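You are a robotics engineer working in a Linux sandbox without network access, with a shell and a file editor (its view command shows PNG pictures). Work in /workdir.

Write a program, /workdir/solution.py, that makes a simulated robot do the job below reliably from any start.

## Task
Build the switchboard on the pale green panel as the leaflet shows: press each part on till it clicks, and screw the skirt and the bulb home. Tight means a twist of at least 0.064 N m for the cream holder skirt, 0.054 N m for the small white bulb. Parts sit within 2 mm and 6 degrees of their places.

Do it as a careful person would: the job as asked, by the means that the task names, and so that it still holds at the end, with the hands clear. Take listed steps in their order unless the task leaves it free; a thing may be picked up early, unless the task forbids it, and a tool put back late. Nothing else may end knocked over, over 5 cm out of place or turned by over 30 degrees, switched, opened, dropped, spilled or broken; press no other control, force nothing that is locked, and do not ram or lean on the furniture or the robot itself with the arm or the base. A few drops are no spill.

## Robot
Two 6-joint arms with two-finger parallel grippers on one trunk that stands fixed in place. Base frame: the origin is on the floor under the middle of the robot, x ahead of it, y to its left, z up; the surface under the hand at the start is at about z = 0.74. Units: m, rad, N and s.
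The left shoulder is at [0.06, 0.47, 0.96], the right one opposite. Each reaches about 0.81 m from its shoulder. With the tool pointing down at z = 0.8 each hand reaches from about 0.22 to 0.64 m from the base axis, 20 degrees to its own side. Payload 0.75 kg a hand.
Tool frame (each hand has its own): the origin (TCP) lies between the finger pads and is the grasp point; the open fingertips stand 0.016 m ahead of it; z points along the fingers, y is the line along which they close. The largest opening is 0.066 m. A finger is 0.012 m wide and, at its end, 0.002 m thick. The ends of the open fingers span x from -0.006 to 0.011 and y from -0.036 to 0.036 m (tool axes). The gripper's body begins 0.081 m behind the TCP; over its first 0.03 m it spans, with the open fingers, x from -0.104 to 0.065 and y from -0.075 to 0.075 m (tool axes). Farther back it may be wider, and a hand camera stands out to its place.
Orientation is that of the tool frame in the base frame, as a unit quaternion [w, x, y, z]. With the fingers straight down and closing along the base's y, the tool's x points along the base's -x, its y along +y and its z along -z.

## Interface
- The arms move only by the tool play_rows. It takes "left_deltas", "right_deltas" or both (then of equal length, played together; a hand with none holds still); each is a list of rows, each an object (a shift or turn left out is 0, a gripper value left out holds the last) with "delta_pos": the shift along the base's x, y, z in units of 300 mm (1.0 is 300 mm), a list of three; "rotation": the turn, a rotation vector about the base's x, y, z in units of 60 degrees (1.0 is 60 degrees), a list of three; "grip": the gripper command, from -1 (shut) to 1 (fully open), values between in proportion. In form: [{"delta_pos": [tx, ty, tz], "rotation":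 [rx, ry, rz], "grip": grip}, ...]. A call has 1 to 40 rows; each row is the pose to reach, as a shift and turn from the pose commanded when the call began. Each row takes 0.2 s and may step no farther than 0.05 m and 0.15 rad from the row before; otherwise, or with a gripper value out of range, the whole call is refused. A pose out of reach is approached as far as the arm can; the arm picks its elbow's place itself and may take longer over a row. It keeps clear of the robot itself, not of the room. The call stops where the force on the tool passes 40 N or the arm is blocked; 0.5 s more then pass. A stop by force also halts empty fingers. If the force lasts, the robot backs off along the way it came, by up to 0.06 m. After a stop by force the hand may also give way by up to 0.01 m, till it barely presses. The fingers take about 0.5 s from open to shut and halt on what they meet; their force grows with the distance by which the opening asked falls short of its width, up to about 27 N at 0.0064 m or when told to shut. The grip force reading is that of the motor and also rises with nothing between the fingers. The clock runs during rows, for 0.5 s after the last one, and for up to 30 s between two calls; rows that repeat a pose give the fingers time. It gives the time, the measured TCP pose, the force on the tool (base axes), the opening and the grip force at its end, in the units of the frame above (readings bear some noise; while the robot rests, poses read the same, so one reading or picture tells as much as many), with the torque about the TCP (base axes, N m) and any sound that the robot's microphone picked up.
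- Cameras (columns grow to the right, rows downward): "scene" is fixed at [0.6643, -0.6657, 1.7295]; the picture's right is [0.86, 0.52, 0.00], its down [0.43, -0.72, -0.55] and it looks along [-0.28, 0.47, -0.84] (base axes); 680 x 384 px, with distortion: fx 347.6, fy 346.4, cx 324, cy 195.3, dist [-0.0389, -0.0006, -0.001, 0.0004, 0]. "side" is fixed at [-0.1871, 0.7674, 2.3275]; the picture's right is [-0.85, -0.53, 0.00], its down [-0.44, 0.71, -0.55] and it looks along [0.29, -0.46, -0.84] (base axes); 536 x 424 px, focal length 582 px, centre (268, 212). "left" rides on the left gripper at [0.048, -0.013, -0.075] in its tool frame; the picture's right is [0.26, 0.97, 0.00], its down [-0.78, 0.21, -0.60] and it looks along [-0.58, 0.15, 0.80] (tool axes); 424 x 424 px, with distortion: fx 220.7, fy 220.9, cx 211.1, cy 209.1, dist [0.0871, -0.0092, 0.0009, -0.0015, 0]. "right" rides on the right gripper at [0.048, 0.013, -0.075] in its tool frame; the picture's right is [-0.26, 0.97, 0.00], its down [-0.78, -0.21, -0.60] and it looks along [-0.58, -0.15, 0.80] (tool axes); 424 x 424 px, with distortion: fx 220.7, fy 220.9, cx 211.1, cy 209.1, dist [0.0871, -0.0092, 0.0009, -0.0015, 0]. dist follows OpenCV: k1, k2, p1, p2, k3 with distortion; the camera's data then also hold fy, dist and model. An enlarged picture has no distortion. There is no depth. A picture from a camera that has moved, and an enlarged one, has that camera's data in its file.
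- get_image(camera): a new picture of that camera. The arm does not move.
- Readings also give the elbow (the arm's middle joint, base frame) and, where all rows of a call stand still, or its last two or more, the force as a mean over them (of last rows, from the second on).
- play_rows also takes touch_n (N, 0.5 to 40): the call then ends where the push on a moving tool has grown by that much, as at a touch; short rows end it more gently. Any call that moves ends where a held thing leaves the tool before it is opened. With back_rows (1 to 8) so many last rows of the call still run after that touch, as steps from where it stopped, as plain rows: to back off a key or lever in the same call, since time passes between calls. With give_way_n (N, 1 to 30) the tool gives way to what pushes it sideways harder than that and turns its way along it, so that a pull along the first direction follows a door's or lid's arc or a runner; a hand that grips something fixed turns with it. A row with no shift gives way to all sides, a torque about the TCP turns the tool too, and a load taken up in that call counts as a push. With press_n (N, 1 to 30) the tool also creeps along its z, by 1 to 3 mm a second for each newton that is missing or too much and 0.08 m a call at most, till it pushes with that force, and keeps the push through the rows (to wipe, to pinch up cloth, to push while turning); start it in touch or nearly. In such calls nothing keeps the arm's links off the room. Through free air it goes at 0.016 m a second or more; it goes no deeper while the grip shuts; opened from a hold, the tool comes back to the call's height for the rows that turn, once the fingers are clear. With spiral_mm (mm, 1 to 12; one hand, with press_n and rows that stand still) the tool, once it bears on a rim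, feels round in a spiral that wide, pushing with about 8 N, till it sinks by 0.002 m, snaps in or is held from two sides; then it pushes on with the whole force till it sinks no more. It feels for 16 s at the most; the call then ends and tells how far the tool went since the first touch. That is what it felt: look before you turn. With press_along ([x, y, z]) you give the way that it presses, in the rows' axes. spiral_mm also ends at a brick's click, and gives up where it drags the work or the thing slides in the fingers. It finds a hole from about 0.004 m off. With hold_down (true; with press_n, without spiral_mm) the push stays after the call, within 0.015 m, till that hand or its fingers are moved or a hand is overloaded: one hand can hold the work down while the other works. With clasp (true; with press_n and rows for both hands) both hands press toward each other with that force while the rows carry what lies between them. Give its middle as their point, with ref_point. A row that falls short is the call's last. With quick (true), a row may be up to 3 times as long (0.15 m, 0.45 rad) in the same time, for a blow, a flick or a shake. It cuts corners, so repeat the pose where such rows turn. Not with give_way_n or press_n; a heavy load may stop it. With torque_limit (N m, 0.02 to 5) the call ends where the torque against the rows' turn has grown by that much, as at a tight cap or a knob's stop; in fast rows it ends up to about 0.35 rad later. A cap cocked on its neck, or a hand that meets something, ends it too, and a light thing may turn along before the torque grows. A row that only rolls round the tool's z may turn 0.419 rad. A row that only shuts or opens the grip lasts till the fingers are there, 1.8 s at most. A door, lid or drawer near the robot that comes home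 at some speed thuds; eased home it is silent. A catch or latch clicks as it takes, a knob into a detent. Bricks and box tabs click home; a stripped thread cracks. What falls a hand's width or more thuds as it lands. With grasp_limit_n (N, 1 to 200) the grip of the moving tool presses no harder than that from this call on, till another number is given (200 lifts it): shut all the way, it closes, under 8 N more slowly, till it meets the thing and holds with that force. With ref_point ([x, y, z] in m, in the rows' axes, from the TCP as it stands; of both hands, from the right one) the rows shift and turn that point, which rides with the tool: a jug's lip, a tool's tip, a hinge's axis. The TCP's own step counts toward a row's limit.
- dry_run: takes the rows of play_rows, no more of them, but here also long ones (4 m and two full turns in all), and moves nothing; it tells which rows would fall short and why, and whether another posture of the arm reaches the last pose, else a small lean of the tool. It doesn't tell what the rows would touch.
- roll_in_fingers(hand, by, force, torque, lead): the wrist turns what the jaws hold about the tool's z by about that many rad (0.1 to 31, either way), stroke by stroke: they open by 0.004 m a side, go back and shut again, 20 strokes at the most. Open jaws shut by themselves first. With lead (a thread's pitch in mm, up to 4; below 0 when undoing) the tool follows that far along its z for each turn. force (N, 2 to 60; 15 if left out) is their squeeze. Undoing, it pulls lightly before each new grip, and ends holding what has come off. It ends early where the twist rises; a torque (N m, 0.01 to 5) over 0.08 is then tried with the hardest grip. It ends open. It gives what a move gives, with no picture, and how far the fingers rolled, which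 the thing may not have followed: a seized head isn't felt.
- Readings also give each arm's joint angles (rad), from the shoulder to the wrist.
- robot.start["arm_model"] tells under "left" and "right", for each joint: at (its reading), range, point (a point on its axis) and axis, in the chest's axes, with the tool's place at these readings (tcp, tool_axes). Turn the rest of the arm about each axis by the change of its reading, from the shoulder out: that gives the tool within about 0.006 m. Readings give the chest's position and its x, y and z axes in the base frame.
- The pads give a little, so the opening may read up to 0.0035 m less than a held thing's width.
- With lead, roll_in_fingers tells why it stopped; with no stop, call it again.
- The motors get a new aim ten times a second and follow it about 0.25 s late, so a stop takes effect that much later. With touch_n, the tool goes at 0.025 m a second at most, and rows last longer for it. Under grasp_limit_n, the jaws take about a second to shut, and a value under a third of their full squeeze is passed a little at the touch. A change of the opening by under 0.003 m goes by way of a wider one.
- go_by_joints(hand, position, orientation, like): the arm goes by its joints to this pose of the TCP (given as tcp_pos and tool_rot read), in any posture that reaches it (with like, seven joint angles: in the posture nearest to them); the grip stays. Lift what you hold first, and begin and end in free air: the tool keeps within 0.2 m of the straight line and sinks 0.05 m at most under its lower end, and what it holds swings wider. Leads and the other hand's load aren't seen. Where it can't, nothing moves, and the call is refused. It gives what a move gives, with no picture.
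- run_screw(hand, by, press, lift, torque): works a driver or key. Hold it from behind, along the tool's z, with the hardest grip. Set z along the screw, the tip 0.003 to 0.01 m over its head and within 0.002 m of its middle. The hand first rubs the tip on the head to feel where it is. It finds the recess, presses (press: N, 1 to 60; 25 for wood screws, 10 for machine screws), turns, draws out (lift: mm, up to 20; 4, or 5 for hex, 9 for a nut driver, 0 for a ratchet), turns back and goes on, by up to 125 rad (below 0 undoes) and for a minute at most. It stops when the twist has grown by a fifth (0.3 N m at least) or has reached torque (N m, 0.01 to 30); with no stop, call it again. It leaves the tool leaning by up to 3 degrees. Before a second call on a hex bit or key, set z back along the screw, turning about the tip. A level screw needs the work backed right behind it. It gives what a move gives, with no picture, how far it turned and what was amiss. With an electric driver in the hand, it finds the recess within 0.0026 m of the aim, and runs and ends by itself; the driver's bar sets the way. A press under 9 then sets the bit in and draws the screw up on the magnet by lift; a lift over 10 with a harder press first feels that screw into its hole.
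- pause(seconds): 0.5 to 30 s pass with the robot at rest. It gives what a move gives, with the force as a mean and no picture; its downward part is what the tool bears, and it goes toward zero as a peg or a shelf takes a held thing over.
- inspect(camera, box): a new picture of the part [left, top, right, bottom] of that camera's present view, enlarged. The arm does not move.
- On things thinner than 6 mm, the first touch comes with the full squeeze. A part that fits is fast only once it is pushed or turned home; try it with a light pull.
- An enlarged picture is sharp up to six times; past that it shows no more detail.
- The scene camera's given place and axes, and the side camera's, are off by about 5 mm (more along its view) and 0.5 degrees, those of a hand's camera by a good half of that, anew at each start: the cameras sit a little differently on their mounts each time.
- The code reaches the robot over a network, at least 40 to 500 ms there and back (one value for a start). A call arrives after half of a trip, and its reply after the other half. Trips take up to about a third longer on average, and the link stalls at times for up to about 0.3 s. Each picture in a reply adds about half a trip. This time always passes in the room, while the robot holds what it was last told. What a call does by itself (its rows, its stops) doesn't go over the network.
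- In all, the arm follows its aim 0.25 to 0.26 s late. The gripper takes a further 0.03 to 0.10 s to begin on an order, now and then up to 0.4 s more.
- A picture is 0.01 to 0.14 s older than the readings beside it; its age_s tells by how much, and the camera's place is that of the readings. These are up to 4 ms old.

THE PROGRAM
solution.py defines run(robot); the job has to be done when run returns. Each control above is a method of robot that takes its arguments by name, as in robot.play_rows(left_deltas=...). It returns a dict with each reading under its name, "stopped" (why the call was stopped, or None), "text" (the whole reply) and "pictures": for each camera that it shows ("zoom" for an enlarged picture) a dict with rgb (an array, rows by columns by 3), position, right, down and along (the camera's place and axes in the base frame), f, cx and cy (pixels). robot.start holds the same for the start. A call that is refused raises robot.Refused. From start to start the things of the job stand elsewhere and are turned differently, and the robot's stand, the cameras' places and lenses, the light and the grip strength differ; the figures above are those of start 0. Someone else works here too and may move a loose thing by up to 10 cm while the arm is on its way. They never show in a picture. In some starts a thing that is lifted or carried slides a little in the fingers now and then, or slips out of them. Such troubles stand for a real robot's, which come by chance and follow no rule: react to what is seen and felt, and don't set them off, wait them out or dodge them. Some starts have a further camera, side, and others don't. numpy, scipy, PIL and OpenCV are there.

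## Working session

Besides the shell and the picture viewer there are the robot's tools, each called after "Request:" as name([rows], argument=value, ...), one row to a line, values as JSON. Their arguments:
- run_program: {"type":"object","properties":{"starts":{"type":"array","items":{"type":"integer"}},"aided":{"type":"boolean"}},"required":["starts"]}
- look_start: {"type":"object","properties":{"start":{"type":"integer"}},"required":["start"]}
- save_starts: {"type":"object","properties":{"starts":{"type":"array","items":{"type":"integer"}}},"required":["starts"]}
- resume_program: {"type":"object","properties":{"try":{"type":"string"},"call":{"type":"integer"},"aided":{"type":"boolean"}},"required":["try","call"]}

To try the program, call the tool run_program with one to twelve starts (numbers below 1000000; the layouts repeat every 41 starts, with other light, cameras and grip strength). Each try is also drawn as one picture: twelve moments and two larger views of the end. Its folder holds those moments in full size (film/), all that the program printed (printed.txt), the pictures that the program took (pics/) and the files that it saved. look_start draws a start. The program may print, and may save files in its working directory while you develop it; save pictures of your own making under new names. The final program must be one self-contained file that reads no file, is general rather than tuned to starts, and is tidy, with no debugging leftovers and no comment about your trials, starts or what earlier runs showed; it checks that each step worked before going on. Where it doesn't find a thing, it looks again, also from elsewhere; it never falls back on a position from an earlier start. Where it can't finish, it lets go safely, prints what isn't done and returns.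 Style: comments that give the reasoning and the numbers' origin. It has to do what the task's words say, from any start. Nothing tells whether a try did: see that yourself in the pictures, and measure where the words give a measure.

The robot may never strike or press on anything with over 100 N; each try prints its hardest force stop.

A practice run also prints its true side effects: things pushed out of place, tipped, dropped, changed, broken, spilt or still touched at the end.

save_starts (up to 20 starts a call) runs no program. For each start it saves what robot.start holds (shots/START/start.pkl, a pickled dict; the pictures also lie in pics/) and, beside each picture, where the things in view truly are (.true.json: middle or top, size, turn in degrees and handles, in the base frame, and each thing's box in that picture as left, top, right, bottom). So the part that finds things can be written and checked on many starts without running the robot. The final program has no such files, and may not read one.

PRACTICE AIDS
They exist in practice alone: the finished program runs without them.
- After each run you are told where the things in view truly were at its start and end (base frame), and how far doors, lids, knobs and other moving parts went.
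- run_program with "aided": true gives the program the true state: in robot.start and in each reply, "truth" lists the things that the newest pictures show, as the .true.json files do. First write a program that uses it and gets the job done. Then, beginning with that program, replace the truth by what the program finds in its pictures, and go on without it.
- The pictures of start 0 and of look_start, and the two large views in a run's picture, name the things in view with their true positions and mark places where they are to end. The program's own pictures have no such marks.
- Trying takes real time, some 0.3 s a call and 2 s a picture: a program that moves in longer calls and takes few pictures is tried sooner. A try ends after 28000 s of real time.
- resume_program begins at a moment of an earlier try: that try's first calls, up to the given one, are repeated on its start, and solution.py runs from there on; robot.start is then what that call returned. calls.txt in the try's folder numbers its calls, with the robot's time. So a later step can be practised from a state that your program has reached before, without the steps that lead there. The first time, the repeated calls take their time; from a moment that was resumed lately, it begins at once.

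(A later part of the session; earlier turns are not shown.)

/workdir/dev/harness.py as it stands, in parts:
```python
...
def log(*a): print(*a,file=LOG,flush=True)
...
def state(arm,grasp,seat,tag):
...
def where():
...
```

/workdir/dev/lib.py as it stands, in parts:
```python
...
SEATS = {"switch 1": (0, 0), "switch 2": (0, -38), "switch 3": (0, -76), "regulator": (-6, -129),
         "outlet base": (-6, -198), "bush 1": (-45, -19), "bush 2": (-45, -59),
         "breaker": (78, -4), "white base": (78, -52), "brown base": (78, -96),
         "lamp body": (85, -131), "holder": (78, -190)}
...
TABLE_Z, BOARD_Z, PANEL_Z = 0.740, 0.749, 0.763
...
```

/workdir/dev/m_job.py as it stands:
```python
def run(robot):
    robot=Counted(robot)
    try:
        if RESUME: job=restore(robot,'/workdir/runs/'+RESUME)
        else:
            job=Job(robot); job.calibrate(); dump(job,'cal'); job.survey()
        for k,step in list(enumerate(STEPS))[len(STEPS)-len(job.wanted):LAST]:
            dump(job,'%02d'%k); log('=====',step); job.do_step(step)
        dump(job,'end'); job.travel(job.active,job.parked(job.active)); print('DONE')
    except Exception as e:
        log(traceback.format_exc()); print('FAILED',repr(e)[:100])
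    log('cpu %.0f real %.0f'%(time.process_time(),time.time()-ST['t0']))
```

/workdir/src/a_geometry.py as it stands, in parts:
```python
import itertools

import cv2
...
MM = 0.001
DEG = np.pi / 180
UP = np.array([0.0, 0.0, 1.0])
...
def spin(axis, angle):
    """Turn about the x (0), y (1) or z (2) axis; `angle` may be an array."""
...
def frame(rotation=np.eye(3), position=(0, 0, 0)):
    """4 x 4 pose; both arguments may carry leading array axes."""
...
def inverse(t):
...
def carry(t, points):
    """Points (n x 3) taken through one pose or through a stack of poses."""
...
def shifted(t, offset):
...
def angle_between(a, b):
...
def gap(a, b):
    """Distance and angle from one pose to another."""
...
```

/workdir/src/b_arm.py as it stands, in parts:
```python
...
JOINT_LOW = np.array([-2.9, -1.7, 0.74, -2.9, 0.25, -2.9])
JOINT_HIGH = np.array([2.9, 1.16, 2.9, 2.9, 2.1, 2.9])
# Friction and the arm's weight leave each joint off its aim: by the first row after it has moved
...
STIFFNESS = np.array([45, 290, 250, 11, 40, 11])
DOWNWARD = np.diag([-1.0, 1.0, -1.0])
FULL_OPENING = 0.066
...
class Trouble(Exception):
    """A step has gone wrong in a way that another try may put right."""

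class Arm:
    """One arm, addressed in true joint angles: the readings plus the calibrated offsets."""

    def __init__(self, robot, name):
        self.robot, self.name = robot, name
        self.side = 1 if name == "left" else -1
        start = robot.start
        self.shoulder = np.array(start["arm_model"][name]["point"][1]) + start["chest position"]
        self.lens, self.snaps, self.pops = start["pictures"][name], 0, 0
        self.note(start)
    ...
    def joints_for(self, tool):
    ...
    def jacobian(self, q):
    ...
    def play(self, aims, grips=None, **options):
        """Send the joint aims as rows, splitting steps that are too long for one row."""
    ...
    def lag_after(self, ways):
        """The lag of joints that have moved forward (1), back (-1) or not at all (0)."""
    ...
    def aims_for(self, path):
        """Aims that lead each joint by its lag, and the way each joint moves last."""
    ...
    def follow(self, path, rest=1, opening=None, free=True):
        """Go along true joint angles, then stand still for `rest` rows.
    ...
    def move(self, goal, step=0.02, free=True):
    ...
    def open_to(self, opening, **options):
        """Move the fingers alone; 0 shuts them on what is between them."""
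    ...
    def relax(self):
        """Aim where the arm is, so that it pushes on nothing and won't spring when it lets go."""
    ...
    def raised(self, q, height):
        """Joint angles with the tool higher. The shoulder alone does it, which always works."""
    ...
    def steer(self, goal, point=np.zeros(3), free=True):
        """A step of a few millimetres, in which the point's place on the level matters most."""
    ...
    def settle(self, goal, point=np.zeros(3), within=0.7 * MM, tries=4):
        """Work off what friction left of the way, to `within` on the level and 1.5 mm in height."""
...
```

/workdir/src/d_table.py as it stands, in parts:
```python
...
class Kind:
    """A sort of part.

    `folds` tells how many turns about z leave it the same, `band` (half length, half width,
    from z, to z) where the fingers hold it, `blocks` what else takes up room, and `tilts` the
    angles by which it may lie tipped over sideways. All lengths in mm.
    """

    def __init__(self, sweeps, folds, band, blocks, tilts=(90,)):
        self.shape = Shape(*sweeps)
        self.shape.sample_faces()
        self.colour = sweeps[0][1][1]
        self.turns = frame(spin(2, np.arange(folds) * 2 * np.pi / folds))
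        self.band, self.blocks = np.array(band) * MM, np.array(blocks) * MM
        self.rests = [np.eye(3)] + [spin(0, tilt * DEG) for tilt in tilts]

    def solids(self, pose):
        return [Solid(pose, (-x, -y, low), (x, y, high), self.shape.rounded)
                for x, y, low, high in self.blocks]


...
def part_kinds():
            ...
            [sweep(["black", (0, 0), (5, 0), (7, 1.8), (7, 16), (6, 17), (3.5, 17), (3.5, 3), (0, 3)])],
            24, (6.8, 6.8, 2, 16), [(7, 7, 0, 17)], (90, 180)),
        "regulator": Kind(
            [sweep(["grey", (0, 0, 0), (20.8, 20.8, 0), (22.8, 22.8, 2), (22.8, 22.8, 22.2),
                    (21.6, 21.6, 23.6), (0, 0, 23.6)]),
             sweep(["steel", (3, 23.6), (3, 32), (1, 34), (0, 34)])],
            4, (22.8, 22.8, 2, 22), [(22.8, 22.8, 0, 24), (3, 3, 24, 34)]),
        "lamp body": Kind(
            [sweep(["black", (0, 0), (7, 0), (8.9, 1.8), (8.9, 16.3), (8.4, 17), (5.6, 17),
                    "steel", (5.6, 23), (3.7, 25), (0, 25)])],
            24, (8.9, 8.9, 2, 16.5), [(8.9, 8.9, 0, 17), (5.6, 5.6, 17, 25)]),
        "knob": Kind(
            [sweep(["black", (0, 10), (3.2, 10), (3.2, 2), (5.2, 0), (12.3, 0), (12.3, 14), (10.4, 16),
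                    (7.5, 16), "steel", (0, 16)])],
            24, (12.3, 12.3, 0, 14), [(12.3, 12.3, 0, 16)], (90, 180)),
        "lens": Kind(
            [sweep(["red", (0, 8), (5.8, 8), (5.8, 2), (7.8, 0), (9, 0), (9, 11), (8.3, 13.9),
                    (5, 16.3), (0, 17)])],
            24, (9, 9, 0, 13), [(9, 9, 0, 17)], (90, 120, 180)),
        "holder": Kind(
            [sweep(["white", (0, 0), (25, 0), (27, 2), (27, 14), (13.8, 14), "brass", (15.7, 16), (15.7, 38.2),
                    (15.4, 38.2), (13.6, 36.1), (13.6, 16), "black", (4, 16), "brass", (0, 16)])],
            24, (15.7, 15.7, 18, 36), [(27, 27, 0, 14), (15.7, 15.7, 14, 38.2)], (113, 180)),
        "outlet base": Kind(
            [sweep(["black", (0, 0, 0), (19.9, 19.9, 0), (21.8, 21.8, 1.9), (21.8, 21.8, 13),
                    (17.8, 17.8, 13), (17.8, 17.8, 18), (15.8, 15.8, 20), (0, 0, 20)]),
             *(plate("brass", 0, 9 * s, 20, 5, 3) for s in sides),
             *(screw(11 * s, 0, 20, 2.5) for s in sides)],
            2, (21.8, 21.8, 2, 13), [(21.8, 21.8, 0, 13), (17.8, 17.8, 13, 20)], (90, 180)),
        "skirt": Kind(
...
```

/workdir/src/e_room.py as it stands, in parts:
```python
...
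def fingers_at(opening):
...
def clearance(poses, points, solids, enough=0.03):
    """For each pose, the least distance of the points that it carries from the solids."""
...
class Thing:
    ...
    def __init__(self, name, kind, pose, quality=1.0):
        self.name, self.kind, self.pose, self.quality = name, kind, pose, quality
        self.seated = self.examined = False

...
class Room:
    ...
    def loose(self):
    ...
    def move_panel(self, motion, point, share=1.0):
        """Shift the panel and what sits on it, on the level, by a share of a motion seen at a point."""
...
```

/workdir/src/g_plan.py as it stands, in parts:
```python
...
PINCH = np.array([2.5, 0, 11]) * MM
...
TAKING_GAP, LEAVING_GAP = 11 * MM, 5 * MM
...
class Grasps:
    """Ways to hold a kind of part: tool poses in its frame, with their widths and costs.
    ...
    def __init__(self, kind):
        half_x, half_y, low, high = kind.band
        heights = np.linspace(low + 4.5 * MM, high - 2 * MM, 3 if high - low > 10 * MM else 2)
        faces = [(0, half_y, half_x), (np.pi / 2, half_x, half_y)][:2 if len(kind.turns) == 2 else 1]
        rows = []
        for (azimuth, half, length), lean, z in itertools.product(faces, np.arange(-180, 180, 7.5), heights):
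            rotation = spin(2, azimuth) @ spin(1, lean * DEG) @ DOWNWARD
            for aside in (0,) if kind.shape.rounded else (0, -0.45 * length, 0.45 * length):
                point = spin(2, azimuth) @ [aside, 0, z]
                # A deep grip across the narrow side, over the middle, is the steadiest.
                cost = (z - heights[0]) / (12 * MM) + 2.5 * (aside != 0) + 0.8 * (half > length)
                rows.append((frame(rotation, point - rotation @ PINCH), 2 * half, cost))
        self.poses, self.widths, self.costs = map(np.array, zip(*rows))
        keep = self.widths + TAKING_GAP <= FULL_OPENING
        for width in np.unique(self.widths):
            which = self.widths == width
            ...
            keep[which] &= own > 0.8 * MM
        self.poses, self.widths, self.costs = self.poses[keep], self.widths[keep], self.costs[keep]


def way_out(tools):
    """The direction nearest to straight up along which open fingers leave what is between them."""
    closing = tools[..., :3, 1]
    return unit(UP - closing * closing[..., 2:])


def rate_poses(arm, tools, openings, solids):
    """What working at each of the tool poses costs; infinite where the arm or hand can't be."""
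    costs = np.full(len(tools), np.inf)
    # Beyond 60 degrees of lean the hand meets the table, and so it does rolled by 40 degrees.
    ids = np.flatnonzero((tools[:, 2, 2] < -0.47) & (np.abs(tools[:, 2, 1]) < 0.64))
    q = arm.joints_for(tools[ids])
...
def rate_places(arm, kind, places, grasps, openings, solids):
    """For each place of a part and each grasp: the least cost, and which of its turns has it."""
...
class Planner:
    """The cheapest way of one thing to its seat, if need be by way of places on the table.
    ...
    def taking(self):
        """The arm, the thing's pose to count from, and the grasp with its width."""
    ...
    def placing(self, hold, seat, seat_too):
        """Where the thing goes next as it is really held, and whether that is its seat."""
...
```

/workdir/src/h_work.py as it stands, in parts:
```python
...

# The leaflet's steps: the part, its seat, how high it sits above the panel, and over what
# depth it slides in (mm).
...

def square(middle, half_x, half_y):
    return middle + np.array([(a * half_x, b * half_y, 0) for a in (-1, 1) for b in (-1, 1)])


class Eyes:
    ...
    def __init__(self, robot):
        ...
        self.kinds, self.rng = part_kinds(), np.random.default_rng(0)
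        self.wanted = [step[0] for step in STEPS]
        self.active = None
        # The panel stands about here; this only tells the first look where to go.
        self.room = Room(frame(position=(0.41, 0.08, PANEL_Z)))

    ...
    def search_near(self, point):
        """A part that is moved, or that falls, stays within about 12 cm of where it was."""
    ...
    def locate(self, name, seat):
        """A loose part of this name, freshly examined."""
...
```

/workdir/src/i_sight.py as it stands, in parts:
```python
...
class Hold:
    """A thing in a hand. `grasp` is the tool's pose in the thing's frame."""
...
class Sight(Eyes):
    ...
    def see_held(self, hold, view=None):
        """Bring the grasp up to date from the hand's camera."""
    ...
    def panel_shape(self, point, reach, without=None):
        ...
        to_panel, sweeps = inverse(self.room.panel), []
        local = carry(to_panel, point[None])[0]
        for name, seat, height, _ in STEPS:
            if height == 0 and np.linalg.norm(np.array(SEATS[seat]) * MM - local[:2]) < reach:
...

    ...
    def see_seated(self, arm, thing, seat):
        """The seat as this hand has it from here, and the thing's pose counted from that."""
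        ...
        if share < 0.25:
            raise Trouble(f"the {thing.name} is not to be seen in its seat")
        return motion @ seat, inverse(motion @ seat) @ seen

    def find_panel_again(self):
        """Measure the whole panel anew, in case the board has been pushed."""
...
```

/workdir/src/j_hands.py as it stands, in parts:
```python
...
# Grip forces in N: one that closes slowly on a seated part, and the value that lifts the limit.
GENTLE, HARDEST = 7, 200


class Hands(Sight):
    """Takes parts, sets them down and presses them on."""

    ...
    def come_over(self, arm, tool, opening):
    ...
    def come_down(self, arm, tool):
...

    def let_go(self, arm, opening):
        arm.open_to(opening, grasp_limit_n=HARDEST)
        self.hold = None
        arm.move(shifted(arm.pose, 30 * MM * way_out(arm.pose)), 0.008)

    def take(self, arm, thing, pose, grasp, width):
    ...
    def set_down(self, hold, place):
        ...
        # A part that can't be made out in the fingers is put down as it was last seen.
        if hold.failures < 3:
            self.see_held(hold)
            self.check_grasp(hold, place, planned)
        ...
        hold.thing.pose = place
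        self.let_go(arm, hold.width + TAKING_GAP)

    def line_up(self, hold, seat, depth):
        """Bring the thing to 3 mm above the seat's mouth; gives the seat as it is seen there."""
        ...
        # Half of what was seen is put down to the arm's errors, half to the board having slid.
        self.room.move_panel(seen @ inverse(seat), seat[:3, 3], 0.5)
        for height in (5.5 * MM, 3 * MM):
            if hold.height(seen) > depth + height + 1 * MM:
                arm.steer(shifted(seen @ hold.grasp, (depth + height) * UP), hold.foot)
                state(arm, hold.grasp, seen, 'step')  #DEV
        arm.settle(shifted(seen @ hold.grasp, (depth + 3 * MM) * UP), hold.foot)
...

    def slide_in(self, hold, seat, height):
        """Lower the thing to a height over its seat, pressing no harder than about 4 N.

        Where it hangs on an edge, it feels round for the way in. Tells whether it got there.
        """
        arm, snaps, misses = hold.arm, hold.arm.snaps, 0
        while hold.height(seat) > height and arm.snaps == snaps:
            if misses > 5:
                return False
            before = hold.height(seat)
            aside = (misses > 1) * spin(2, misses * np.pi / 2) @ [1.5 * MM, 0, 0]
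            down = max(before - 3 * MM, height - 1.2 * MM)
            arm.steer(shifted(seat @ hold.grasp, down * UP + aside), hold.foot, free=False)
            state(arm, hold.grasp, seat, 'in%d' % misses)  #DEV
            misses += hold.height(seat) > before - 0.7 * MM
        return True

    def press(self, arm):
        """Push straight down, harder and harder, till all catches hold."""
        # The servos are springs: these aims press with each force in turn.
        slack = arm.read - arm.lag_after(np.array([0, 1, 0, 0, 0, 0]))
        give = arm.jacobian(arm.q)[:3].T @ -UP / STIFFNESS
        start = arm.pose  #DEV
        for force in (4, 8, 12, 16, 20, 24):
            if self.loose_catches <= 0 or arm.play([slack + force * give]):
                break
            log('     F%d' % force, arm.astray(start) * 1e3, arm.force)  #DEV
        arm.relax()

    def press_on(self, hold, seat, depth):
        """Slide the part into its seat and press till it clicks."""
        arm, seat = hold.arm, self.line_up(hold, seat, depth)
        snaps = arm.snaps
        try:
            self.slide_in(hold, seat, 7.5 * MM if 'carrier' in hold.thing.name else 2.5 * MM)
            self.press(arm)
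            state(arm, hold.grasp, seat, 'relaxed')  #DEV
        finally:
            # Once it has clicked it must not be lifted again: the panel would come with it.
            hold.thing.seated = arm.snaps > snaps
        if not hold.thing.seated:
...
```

View /workdir/view/d_lens.png

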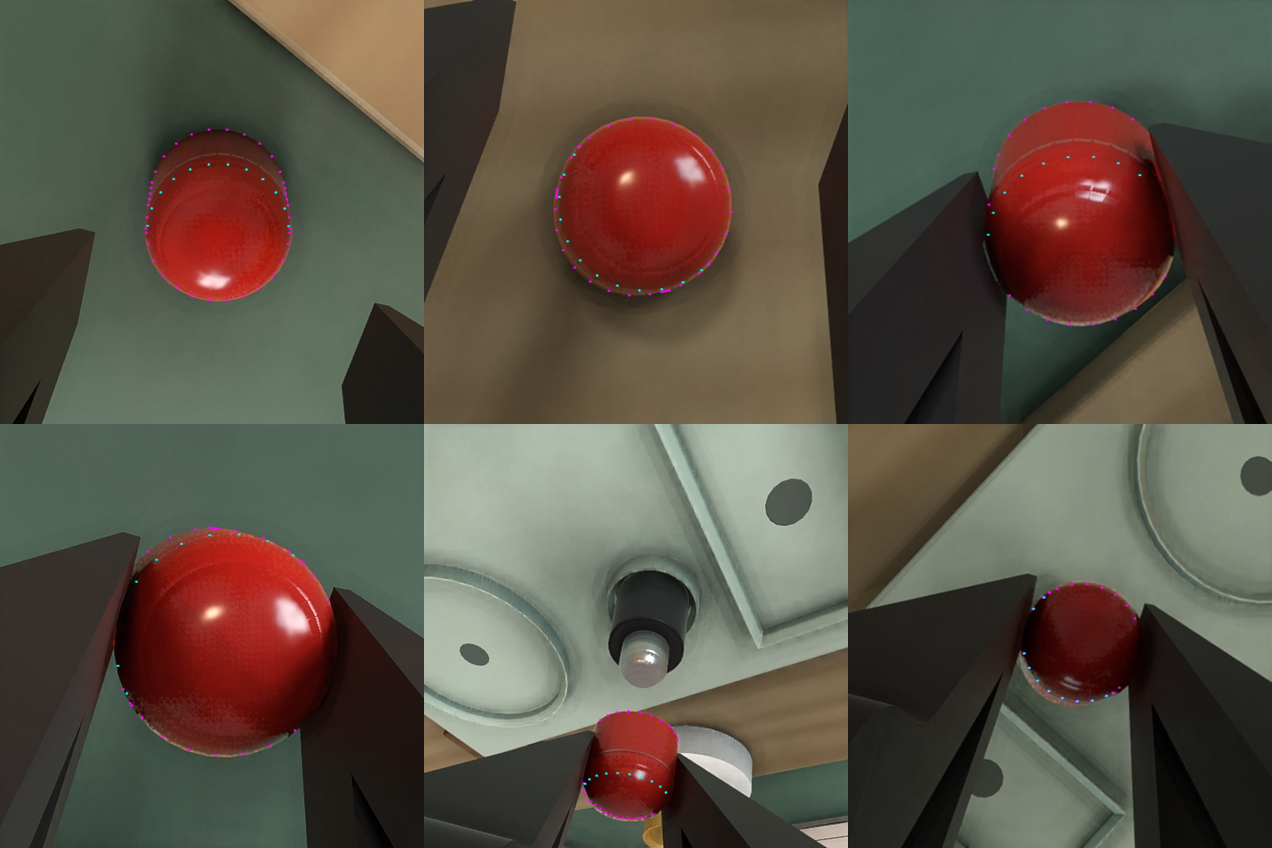

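```bash
cd /workdir && cp -r src old/src_ctx5 && python3 - <<'E'
def sub(p,*pairs):
    s=open(p).read()
    for a,b in pairs:
        assert s.count(a)==1,(p,a,s.count(a)); s=s.replace(a,b)
    open(p,'w').write(s)
sub('src/a_geometry.py',('import itertools\n','import collections\nimport itertools\n'))
sub('src/b_arm.py',('JOINT_HIGH = np.array([2.9, 1.16,','JOINT_HIGH = np.array([2.9, 1.21,'),
 ('''class Arm:
''','''class Missing(Trouble):
    """A part is not in the seat that it was put in."""


class Arm:
'''))
sub('src/d_table.py',
 ('(12.3, 14), (10.4, 16),\n                    (7.5, 16), "steel", (0, 16)])]','(12.3, 13.7), (10.5, 16.2),\n                    (7.5, 16.2), "steel", (0, 16.2)])]'),
 ('''(9, 0), (9, 11), (8.3, 13.9),
                    (5, 16.3), (0, 17)])],''','''(8.85, 0), (8.85, 12.7), (8.2, 14.4),
                    (6.5, 15.8), (3.5, 16.7), (0, 17)])],'''),
 ('(0, 0), (7, 0), (8.9, 1.8), (8.9, 16.3), (8.4, 17), (5.6, 17),\n                    "steel", (5.6, 23), (3.7, 25), (0, 25)','(0, 0), (7, 0), (8.8, 1.8), (8.8, 17), (5.6, 17),\n                    "steel", (5.6, 23), (3.8, 25), (0, 25)'),
 ('24, (15.7, 15.7, 18, 36), [','24, [(15.7, 15.7, 18, 36), (27, 27, 5, 14)],\n            ['),
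 ('''`band` (half length, half width,
    from z, to z) where the fingers hold it, `blocks` what else takes up room, and `tilts` the
    angles by which it may lie tipped over sideways. All lengths in mm.''','''`bands` (half length, half width,
    from z, to z; the best first) where the fingers hold it, `blocks` what takes up room, and
    `tilts` the angles by which it may lie tipped over sideways. All lengths in mm.'''),
 ('folds, band, blocks, tilts','folds, bands, blocks, tilts'),
 ('self.band, self.blocks = np.array(band) * MM,','self.bands, self.blocks = np.atleast_2d(bands) * MM,'))
sub('src/g_plan.py',('''        half_x, half_y, low, high = kind.band
        heights = np.linspace(low + 4.5 * MM, high - 2 * MM, 3 if high - low > 10 * MM else 2)
        faces = [(0, half_y, half_x), (np.pi / 2, half_x, half_y)][:2 if len(kind.turns) == 2 else 1]
        rows = []
        for (azimuth, half, length), lean, z in itertools.product(faces, np.arange(-180, 180, 7.5), heights):
            rotation = spin(2, azimuth) @ spin(1, lean * DEG) @ DOWNWARD
            for aside in (0,) if kind.shape.rounded else (0, -0.45 * length, 0.45 * length):
                point = spin(2, azimuth) @ [aside, 0, z]
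                # A deep grip across the narrow side, over the middle, is the steadiest.
                cost = (z - heights[0]) / (12 * MM) + 2.5 * (aside != 0) + 0.8 * (half > length)
                rows.append((frame(rotation, point - rotation @ PINCH), 2 * half, cost))
        self.poses, self.widths, self.costs = map(np.array, zip(*rows))
''','''        rows = [(pose, width, cost + 3 * rank) for rank, band in enumerate(kind.bands)
                for pose, width, cost in self.on_band(kind, *band)]
        self.poses, self.widths, self.costs = map(np.array, zip(*rows))
'''),
('''        self.poses, self.widths, self.costs = self.poses[keep], self.widths[keep], self.costs[keep]
''','''        self.poses, self.widths, self.costs = self.poses[keep], self.widths[keep], self.costs[keep]

    @staticmethod
    def on_band(kind, half_x, half_y, low, high):
        heights = np.linspace(low + 4.5 * MM, high - 2 * MM, 3 if high - low > 10 * MM else 2)
        faces = [(0, half_y, half_x), (np.pi / 2, half_x, half_y)][:2 if len(kind.turns) == 2 else 1]
        for (azimuth, half, length), lean, z in itertools.product(faces, np.arange(-180, 180, 7.5), heights):
            rotation = spin(2, azimuth) @ spin(1, lean * DEG) @ DOWNWARD
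            for aside in (0,) if kind.shape.rounded else (0, -0.45 * length, 0.45 * length):
                point = spin(2, azimuth) @ [aside, 0, z]
                # A deep grip across the narrow side, over the middle, is the steadiest.
                cost = (z - heights[0]) / (12 * MM) + 2.5 * (aside != 0) + 0.8 * (half > length)
                yield frame(rotation, point - rotation @ PINCH), 2 * half, cost
'''))
s=open('src/h_work.py').read(); a=s.index("# The leaflet's steps"); b=s.index('def square')
s=s[:a]+'''# The leaflet's steps. Each has its part and seat, and in mm: how high the part sits above the
# panel, over what depth it slides in, and how far above home its catch or thread begins to bear.
Step = collections.namedtuple("Step", "part seat height depth bearing")
STEPS = [Step(part, seat, *np.array(lengths) * MM) for part, seat, *lengths in (
    ("breaker", "breaker", 0, 4, 2.5), ("white base", "white base", 0, 4, 2.5),
    ("brown base", "brown base", 0, 4, 2.5), ("white carrier", "white base", 8, 11, 7.5),
    ("brown carrier", "brown base", 8, 11, 7.5), ("switch", "switch 1", 0, 4, 2.5),
    ("switch", "switch 2", 0, 4, 2.5), ("switch", "switch 3", 0, 4, 2.5),
    ("bush", "bush 1", 0, 4, 2.5), ("bush", "bush 2", 0, 4, 2.5),
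    ("regulator", "regulator", 0, 4, 2.5), ("lamp body", "lamp body", 0, 4, 2.5),
    ("knob", "regulator", 24, 10, 5.5), ("lens", "lamp body", 17, 8, 4),
    ("holder", "holder", 0, 4, 2.5), ("outlet base", "outlet base", 0, 4, 2.5),
    ("skirt", "holder", 16, 22, 4.5), ("cover", "outlet base", 13, 7, 4.5),
    ("bulb", "holder", 19, 19, 8.5))]


'''+s[b:]
s=s.replace('[step[0] for step in STEPS]','[step.part for step in STEPS]'); open('src/h_work.py','w').write(s)
sub('src/i_sight.py',('for name, seat, height, _ in STEPS:','for name, seat, height, *_ in STEPS:'),
 ('raise Trouble(f"the {thing.name} is not to be seen in its seat")','raise Missing(f"the {thing.name} is not to be seen in its seat")'))
sub('src/e_room.py',('self.seated = self.examined = False','self.examined = self.seated = self.clicked = False'))
E
python3 - <<'E'
p='/workdir/src/j_hands.py'; s=open(p).read()
s=s.replace('''GENTLE, HARDEST = 7, 200
''','''GENTLE, HARDEST = 7, 200
# A close-fitting cap that clicks while it is gripped is jerked into line, and that levers the
# part beneath it out of its catch. So these are let go once they are on, and then pressed.
CAPS = ("knob", "lens", "cover")
''')
s=s.replace('''    def let_go(self, arm, opening):
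        arm.open_to(opening, grasp_limit_n=HARDEST)
        self.hold = None
''','''    def let_go(self, arm):
        """Open the fingers as wide as the neighbours allow, and rise clear."""
        if arm.grip == -1:
            solids = self.room.solids(arm, self.hold and self.hold.thing)
            openings = np.minimum(arm.width + np.array([13, 11, 9, 7]) * MM, FULL_OPENING)
            room = [clearance(arm.pose, fingers_at(opening), solids, 2 * MM)[0] for opening in openings]
            arm.open_to(openings[np.argmax(np.round(room, 4))], grasp_limit_n=HARDEST)
        self.hold = None
''')
s=s.replace('self.let_go(arm, hold.width + TAKING_GAP)','self.let_go(arm)')
s=s.replace('''        self.room.move_panel(seen @ inverse(seat), seat[:3, 3], 0.5)
''','''        self.room.move_panel(seen @ inverse(seat), seat[:3, 3], 0.5)
        if hold.failures:
            # The same pictures would lead to the same miss, so a further try goes a little aside.
            seen = shifted(seen, spin(2, self.rng.uniform(0, 2 * np.pi)) @ [0.8 * MM, 0, 0])
''')
a=s.index('    def slide_in')
s=s[:a]+'''    def slide_in(self, hold, seat, height):
        """Lower the thing to a height over its seat; tells whether it got there."""
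        arm, snaps, misses = hold.arm, hold.arm.snaps, 0
        while hold.height(seat) > height and arm.snaps == snaps:
            if misses > 2:
                return hold.height(seat) < height + 1 * MM
            # Each millimetre that the aim lies below a thing that hangs presses with 1.5 N.
            before = hold.height(seat)
            down = max(before - 3 * MM, height - 1.2 * MM) - misses * 2 * MM
            arm.steer(shifted(seat @ hold.grasp, down * UP), hold.foot, free=False)
            state(arm, hold.grasp, seat, 'in%d' % misses)  #DEV
            misses += hold.height(seat) > before - 0.7 * MM
        return True

    def press(self, arm, most=24):
        """Push straight down, harder and harder up to `most` newtons, till something clicks."""
        # The servos are springs, so an aim beyond the present readings presses with a known force.
        give = arm.jacobian(arm.q)[:3].T @ -UP / STIFFNESS
        lag, start, snaps = arm.lag_after(np.array([0, 1, 0, 0, 0, 0])), arm.pose, arm.snaps
        for force in range(4, most + 1, 4):
            # No catch, with the play of the joints, takes more than 16 mm.
            if self.loose_catches <= 0 or arm.snaps > snaps or gap(start, arm.pose)[0] > 16 * MM:
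                break
            if arm.play([arm.read - lag + force * give]):
                break
            log('     F%d' % force, arm.astray(start) * 1e3, arm.force)  #DEV
        arm.relax()

    def press_on(self, hold, seat, step):
        """Slide the part into its seat and, unless it is a cap, press till it clicks."""
        arm, thing, seat = hold.arm, hold.thing, self.line_up(hold, seat, step.depth)
        snaps = arm.snaps
        try:
            is_in = self.slide_in(hold, seat, step.bearing)
            if thing.name in CAPS or arm.snaps > snaps:
                thing.seated = is_in
                arm.relax()
            else:
                self.press(arm)
            state(arm, hold.grasp, seat, 'relaxed')  #DEV
        finally:
            # Once it has clicked it must not be lifted again: the panel would come with it.
            thing.clicked = arm.snaps > snaps
            thing.seated |= thing.clicked
        if not thing.seated:
            raise Trouble(f"the {thing.name} does not go into its seat")

    def push_home(self, thing, most):
        """Press on the top of a part in its seat with the fingertips, all but shut."""
        leans, azimuths = np.mgrid[-52.5:53:7.5, 0:360:15].reshape(2, -1) * DEG
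        rotations = spin(2, azimuths) @ spin(1, leans) @ DOWNWARD
        # The tips' end runs from x = -2 to 7 mm; under a leaning hand its lower corner bears.
        tips = ([2.5, 0, 16] - np.sign(leans)[:, None] * [4.5, 0, 0]) * MM
        touches = frame(rotations, thing.kind.blocks[:, 3].max() * UP - (rotations @ tips[..., None])[..., 0])
        choices = []
        for arm in self.arms:
            tools = thing.pose @ touches
            costs = rate_poses(arm, tools, np.full(len(tools), 1 * MM), self.room.solids(arm, thing))
            costs += 0.7 * np.abs(arm.joints_for(tools) - arm.q).sum(1) + 3 * (arm is not self.active)
            choices.append((costs.min(), arm, costs.argmin()))
        cost, arm, k = min(choices, key=lambda choice: choice[0])
        if not np.isfinite(cost):
            return self.press_again(thing, most)
        # Shut fingers would hide a small part from the camera.
        self.come_over(arm, thing.pose @ touches[k], 35 * MM)
        seat, astray = self.see_seated(arm, thing, thing.pose)
        tool, snaps = shifted(seat @ touches[k], max(astray[2, 3], 0) * UP), arm.snaps
        arm.open_to(1 * MM)
        arm.move(shifted(tool, 9 * MM * UP), 0.008)
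        arm.settle(shifted(tool, 4 * MM * UP), tips[k])
        arm.steer(shifted(tool, -0.5 * MM * UP), tips[k], free=False)
        log('    tips', arm.astray(tool, tips[k]) * 1e3, arm.force)  #DEV
        if arm.snaps == snaps:
            self.press(arm, most)
        thing.clicked |= arm.snaps > snaps
        self.let_go(arm)

    def press_again(self, thing, most):
        """Take hold of a part in its seat, gently so as not to jolt it, and press it home.

        A part that has never clicked and won't now stays in the fingers, to be lifted out.
        """
        grasps, choices = Grasps(thing.kind), []
        openings = grasps.widths + LEAVING_GAP + 2 * MM
        for arm in self.arms:
            costs, turns = rate_places(arm, thing.kind, thing.pose[None], grasps.poses, openings,
                                       self.room.solids(arm, thing))
            k = (costs[0] + grasps.costs).argmin()
            choices.append((costs[0, k] + grasps.costs[k] + (arm is not self.active), arm, k,
                            thing.kind.turns[turns[0, k]] @ grasps.poses[k]))
        cost, arm, k, grasp = min(choices, key=lambda choice: choice[0])
        if not np.isfinite(cost):
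            log('  no grasp on', thing.name)  #DEV
            return
        self.come_over(arm, thing.pose @ grasp, openings[k])
        seat, astray = self.see_seated(arm, thing, thing.pose)
        self.come_down(arm, shifted(seat @ grasp, max(astray[2, 3], 0) * UP))
        snaps = arm.snaps
        arm.open_to(0, grasp_limit_n=GENTLE)
        arm.open_to(0, grasp_limit_n=HARDEST)
        self.hold = Hold(arm, thing, grasp, grasps.widths[k])
        if not self.hold.firm:
            raise Missing(f"the fingers miss the {thing.name} in its seat")
        self.press(arm, most)
        thing.clicked |= arm.snaps > snaps
        if not thing.clicked:
            thing.seated = False
            raise Trouble(f"the {thing.name} does not click")
        self.let_go(arm)
'''
open(p,'w').write(s)
E
cat > /workdir/src/k_screw.py <<'E'
# ---------------------------------------------------------------------------------------------
# Screwing
# ---------------------------------------------------------------------------------------------

PITCHES = {"skirt": 2.5 * MM, "bulb": 3.6 * MM}
# A stroke ends once the twist has grown by this much (N m), well over the 0.064 that is asked.
TIGHT = 0.1
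# At this grip (N) the fingers slip at about twice that twist, long before a thread strips.
TWISTING_GRIP = 16
# Strokes are planned in notches. A stop takes 0.25 s to act, so a row turns a mere 3 degrees,
# and a call's 40 rows make a stroke of 8 notches.
NOTCH, ROW_TURN = 15 * DEG, 3 * DEG


class Screwing(Hands):
    """Turns a part about its own axis, so the hand may lean as far as its reach needs."""

    def set_on(self, hold, seat, step):
        """Lower the part onto the start of its thread."""
        seat = self.line_up(hold, seat, step.depth)
        if not self.slide_in(hold, seat, step.bearing + 2 * MM):
            raise Trouble(f"the {hold.thing.name} does not go down onto its thread")
        # Aiming 3 mm too low presses with about 4 N.
        hold.arm.steer(shifted(seat @ hold.grasp, (step.bearing - 3 * MM) * UP), hold.foot, free=False)
        state(hold.arm, hold.grasp, seat, 'on')  #DEV
        hold.thing.seated = True
        hold.arm.relax()

    def plan_strokes(self, thing, seat):
        """The arm, the grasp at which a stroke begins, its width, and the stroke's angle."""
        grasps, best = Grasps(thing.kind), (np.inf,)
        held = thing.kind.turns[::-1, None] @ grasps.poses
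        openings = np.tile(grasps.widths + TAKING_GAP, len(held))
        for arm in self.arms:
            costs = rate_poses(arm, (seat @ held).reshape(-1, 4, 4), openings, self.room.solids(arm, thing))
            costs = worst = costs.reshape(held.shape[:2]) + grasps.costs
            q = arm.joints_for(seat @ held)
            # From one notch to the next no joint may have to swing round.
            costs = np.where(np.abs(q - np.roll(q, 1, 0)).max(-1) < 3 * NOTCH, costs, np.inf)
            for notches in range(1, 9):
                worst = np.maximum(worst, np.roll(costs, -notches, 0))
                first, k = np.unravel_index(worst.argmin(), worst.shape)
                best = min(best, (worst[first, k] + 30 / notches, arm, held[first, k], grasps.widths[k],
                                  notches * NOTCH), key=lambda choice: choice[0])
        if not np.isfinite(best[0]):
            raise Trouble(f"no hand can turn the {thing.name}")
        log('  strokes', best[1].name, 'cost %.1f lean %.0f angle %.0f' % (best[0], angle_between(best[2][:3, 2], -UP) / DEG, best[4] / DEG))  #DEV
        return best[1:]

    def stroke(self, hold, seat, height, angle):
        """Grip the part and turn it clockwise.

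        Gives the angle by which the hand turned, and whether the twist stopped it.
        """
        arm, angles = hold.arm, np.linspace(0, angle, int(round(angle / ROW_TURN)) + 1)
        poses = seat @ frame(spin(2, -angles)) @ hold.grasp
        arm.settle(shifted(poses[0], height * UP), PINCH, 1 * MM)
        arm.open_to(0, grasp_limit_n=TWISTING_GRIP)
        start = arm.pose  #DEV
        if not hold.firm:
            raise Missing(f"the fingers miss the {hold.thing.name}")
        # The hand follows the thread, 2 mm ahead of it so that it presses with about 3 N.
        heights = np.maximum(height - PITCHES[hold.thing.name] * angles / (2 * np.pi), 0) - 2 * MM
        aims, _ = arm.aims_for(arm.joints_for(shifted(poses, heights[:, None] * UP))[1:])
        t0 = arm.torque  #DEV
        stopped = arm.play(aims, torque_limit=TIGHT)
        turned = angles[np.argmin([gap(arm.pose, pose)[1] for pose in poses])]
        log('   stroke h %.1f turned %.0f dz %.1f tw %.2f>%.2f w %.1f' % (height * 1e3, turned / DEG, (arm.pose - start)[2, 3] * 1e3, t0[2], arm.torque[2], arm.width * 1e3), arm.force, stopped and stopped[:60])  #DEV
        if stopped and "torque" not in stopped:
            raise Trouble(stopped)
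        arm.open_to(hold.width + TAKING_GAP, grasp_limit_n=HARDEST)
        return turned, bool(stopped)

    def screw_home(self, thing, home):
        """Turn till the part is down and tight; breaks off, telling so, if a catch lets go."""
        arm, grasp, width, angle = self.plan_strokes(thing, home)
        hold, stops = Hold(arm, thing, grasp, width), 0
        self.come_over(arm, thing.pose @ grasp, width + TAKING_GAP)
        seat, astray = self.see_seated(arm, thing, home)
        self.come_down(arm, shifted(seat @ grasp, astray[2, 3] * UP))
        # Four turns are half as many again as the longer thread has.
        for _ in range(int(8 * np.pi / angle) + 4):
            turned, stopped = self.stroke(hold, seat, astray[2, 3], angle)
            height = max(astray[2, 3] - PITCHES[thing.name] * turned / (2 * np.pi), 0)
            back = np.linspace(turned, 0, int(2 * turned / NOTCH) + 2)
            arm.follow(arm.joints_for(shifted(seat @ frame(spin(2, -back)) @ grasp, height * UP)))
            log('    lag', (arm.read - arm.aim) / DEG)  #DEV
            thing.pose = shifted(home, height * UP)
            seat, astray = self.see_seated(arm, thing, home)
            # A hitch in the thread may stop one stroke. The part is tight when the next two
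            # reach the twist as well, before the hand has turned by much more than the pads give.
            stops = stops + 1 if stopped and (turned < 15 * DEG or not stops) else int(stopped)
            if self.loose_catches > 0 or stops >= 3 and astray[2, 3] < 2.5 * MM:
                self.let_go(arm)
                return self.loose_catches <= 0
        raise Trouble(f"the {thing.name} does not come home")
E
cat > /workdir/src/l_job.py <<'E'
# ---------------------------------------------------------------------------------------------
# The job
# ---------------------------------------------------------------------------------------------

class Job(Screwing):
    """Works through the leaflet's steps, and picks itself up after trouble."""

    # The part of the present step, once it is in its seat.
    part = None

    def seat_pose(self, step):
        return self.room.panel @ frame(position=np.r_[np.array(SEATS[step.seat]) * MM, step.height])

    def persist(self, action):
        """Repeat an action till it tells that it is done, recovering from what goes wrong.

        It gives up after 24 goes, or when the same thing has gone wrong six times.
        """
        trouble, troubles = None, collections.Counter()
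        for _ in range(24):
            try:
                if trouble:
                    self.recover(isinstance(trouble, Missing) and troubles[str(trouble)] > 1)
                trouble = None
                if action():
                    return
            except (Trouble, self.robot.Refused) as error:
                log('  TROUBLE', error, where())  #DEV
                trouble = error
                troubles[str(error)] += 1
                if troubles[str(error)] >= 6:
                    break
        raise Trouble(trouble or "it does not come to an end")

    def recover(self, part_lost=False):
        """Get clear, and find out how things stand: in the hand, or else under it."""
        arm, hold = self.active, self.hold
        if hold and hold.firm and not hold.thing.seated:
            self.part = None
            hold.failures += 1
            arm.follow([arm.raised(arm.q, 15 * MM)] if arm.pose[2, 3] < PANEL_Z + 0.12 else [arm.q])
            if hold.failures < 4:
                self.see_held(hold)
            return
        point = carry(arm.pose, PINCH[None])[0]
        if point[2] < PANEL_Z + 0.09:
            arm.relax()
            self.let_go(arm)
        self.hold = None
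        if part_lost and self.part and not self.part.clicked:
            self.part.seated = False
        gone = [thing for thing in (hold and hold.thing, self.part) if thing and not thing.seated]
        self.room.things = [thing for thing in self.room.things if thing not in gone]
        if self.part in gone:
            self.part = None
        self.find_panel_again()
        self.search_near(point)

    def fetch(self, step):
        """One grasp's worth of the part's way; tells whether it is now in its seat."""
        if not self.hold:
            thing = self.locate(step.part, self.seat_pose(step))
            self.planner = Planner(self.arms, self.room, thing, self.seat_pose(step), self.rng)
            arm, pose, grasp, width = self.planner.taking()
            self.take(arm, thing, pose, grasp, width)
        hold = self.hold
        # After three failures with one grasp, the part is put down and taken afresh.
        goal, is_seat = self.planner.placing(hold, self.seat_pose(step), hold.failures < 3)
        if not is_seat:
            self.set_down(hold, goal)
            return False
        try:
            (self.set_on if step.part in PITCHES else self.press_on)(hold, goal, step)
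        finally:
            if hold.thing.seated:
                self.part = hold.thing
                self.part.pose = shifted(self.seat_pose(step), step.bearing * (step.part in PITCHES) * UP)
        self.let_go(hold.arm)
        return True

    def mend(self):
        """Press on parts, the likeliest first, till every catch holds again.

        A catch takes only when its own part is pushed, not by way of what sits on that part. Of
        a stack, the lower part has the longer lever against it and is the likelier to be loose.
        """
        suspects = sorted((thing for thing in self.room.things if thing.clicked), key=lambda thing: (
            np.round(np.linalg.norm((thing.pose - self.part.pose)[:2, 3]), 2), thing.pose[2, 3]))
        stack = sum(np.linalg.norm((thing.pose - self.part.pose)[:2, 3]) < 5 * MM for thing in suspects)
        # Catches take at 10 N or less; more force is only tried once that has failed.
        for thing, most in [(t, 16) for t in suspects[:stack]] + [(t, 24) for t in suspects[:stack + 4]]:
            if self.loose_catches > 0:
                log('  MEND', self.loose_catches, thing.name)  #DEV
                (self.push_home if thing.name in CAPS else self.press_again)(thing, most)
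        if self.loose_catches:
            log('  UNBALANCED', self.loose_catches)  #DEV
            self.doubts.append(self.part.name)
            self.due -= self.loose_catches

    def secure(self, step):
        """Make the part in its seat fast; tells whether it is, with all the others."""
        part = self.part
        if step.part in PITCHES:
            self.mend()
            return self.screw_home(part, self.seat_pose(step))
        for press in (self.push_home, self.press_again):
            if not part.clicked:
                press(part, 24)
        self.mend()
        self.see_seated(self.active, part, part.pose)  #DEV
        return part.clicked

    def do_step(self, step):
        self.part = None
        self.due += step.part not in PITCHES
        self.persist(lambda: (self.part or self.fetch(step)) and self.secure(step))
        self.part.pose = self.seat_pose(step)
        self.wanted.remove(step.part)
E
cd /workdir && sed -i 's/        if hold.failures < 3:\n            self.see_held/XX/' src/j_hands.py && python3 - <<'E'
p='/workdir/src/j_hands.py'; s=open(p).read()
s=s.replace("        if hold.failures < 3:\n","        if hold.failures < 4:\n"); open(p,'w').write(s)
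p='/workdir/src/h_work.py'; s=open(p).read()
s=s.replace("        self.active = None\n","        self.active, self.doubts = None, []\n"); open(p,'w').write(s)
p='/workdir/dev/m_job.py'; s=open(p).read()
s=s.replace("log('=====',step)","log('=====',tuple(step[:2]))"); open(p,'w').write(s)
E
python3 build.py dev/cfg.py dev/m_job.py && grep -n "THREADS\|step\[" src/*.py
```

```text
src/b_arm.py:233:            if not -0.3 * DEG < step[1] < 0.03 * DEG:
src/f_fit.py:88:        rotation = turn(step[3:])
src/f_fit.py:89:        pose, share = frame(rotation, middle + step[:3] - rotation @ middle) @ pose, seen / due
```

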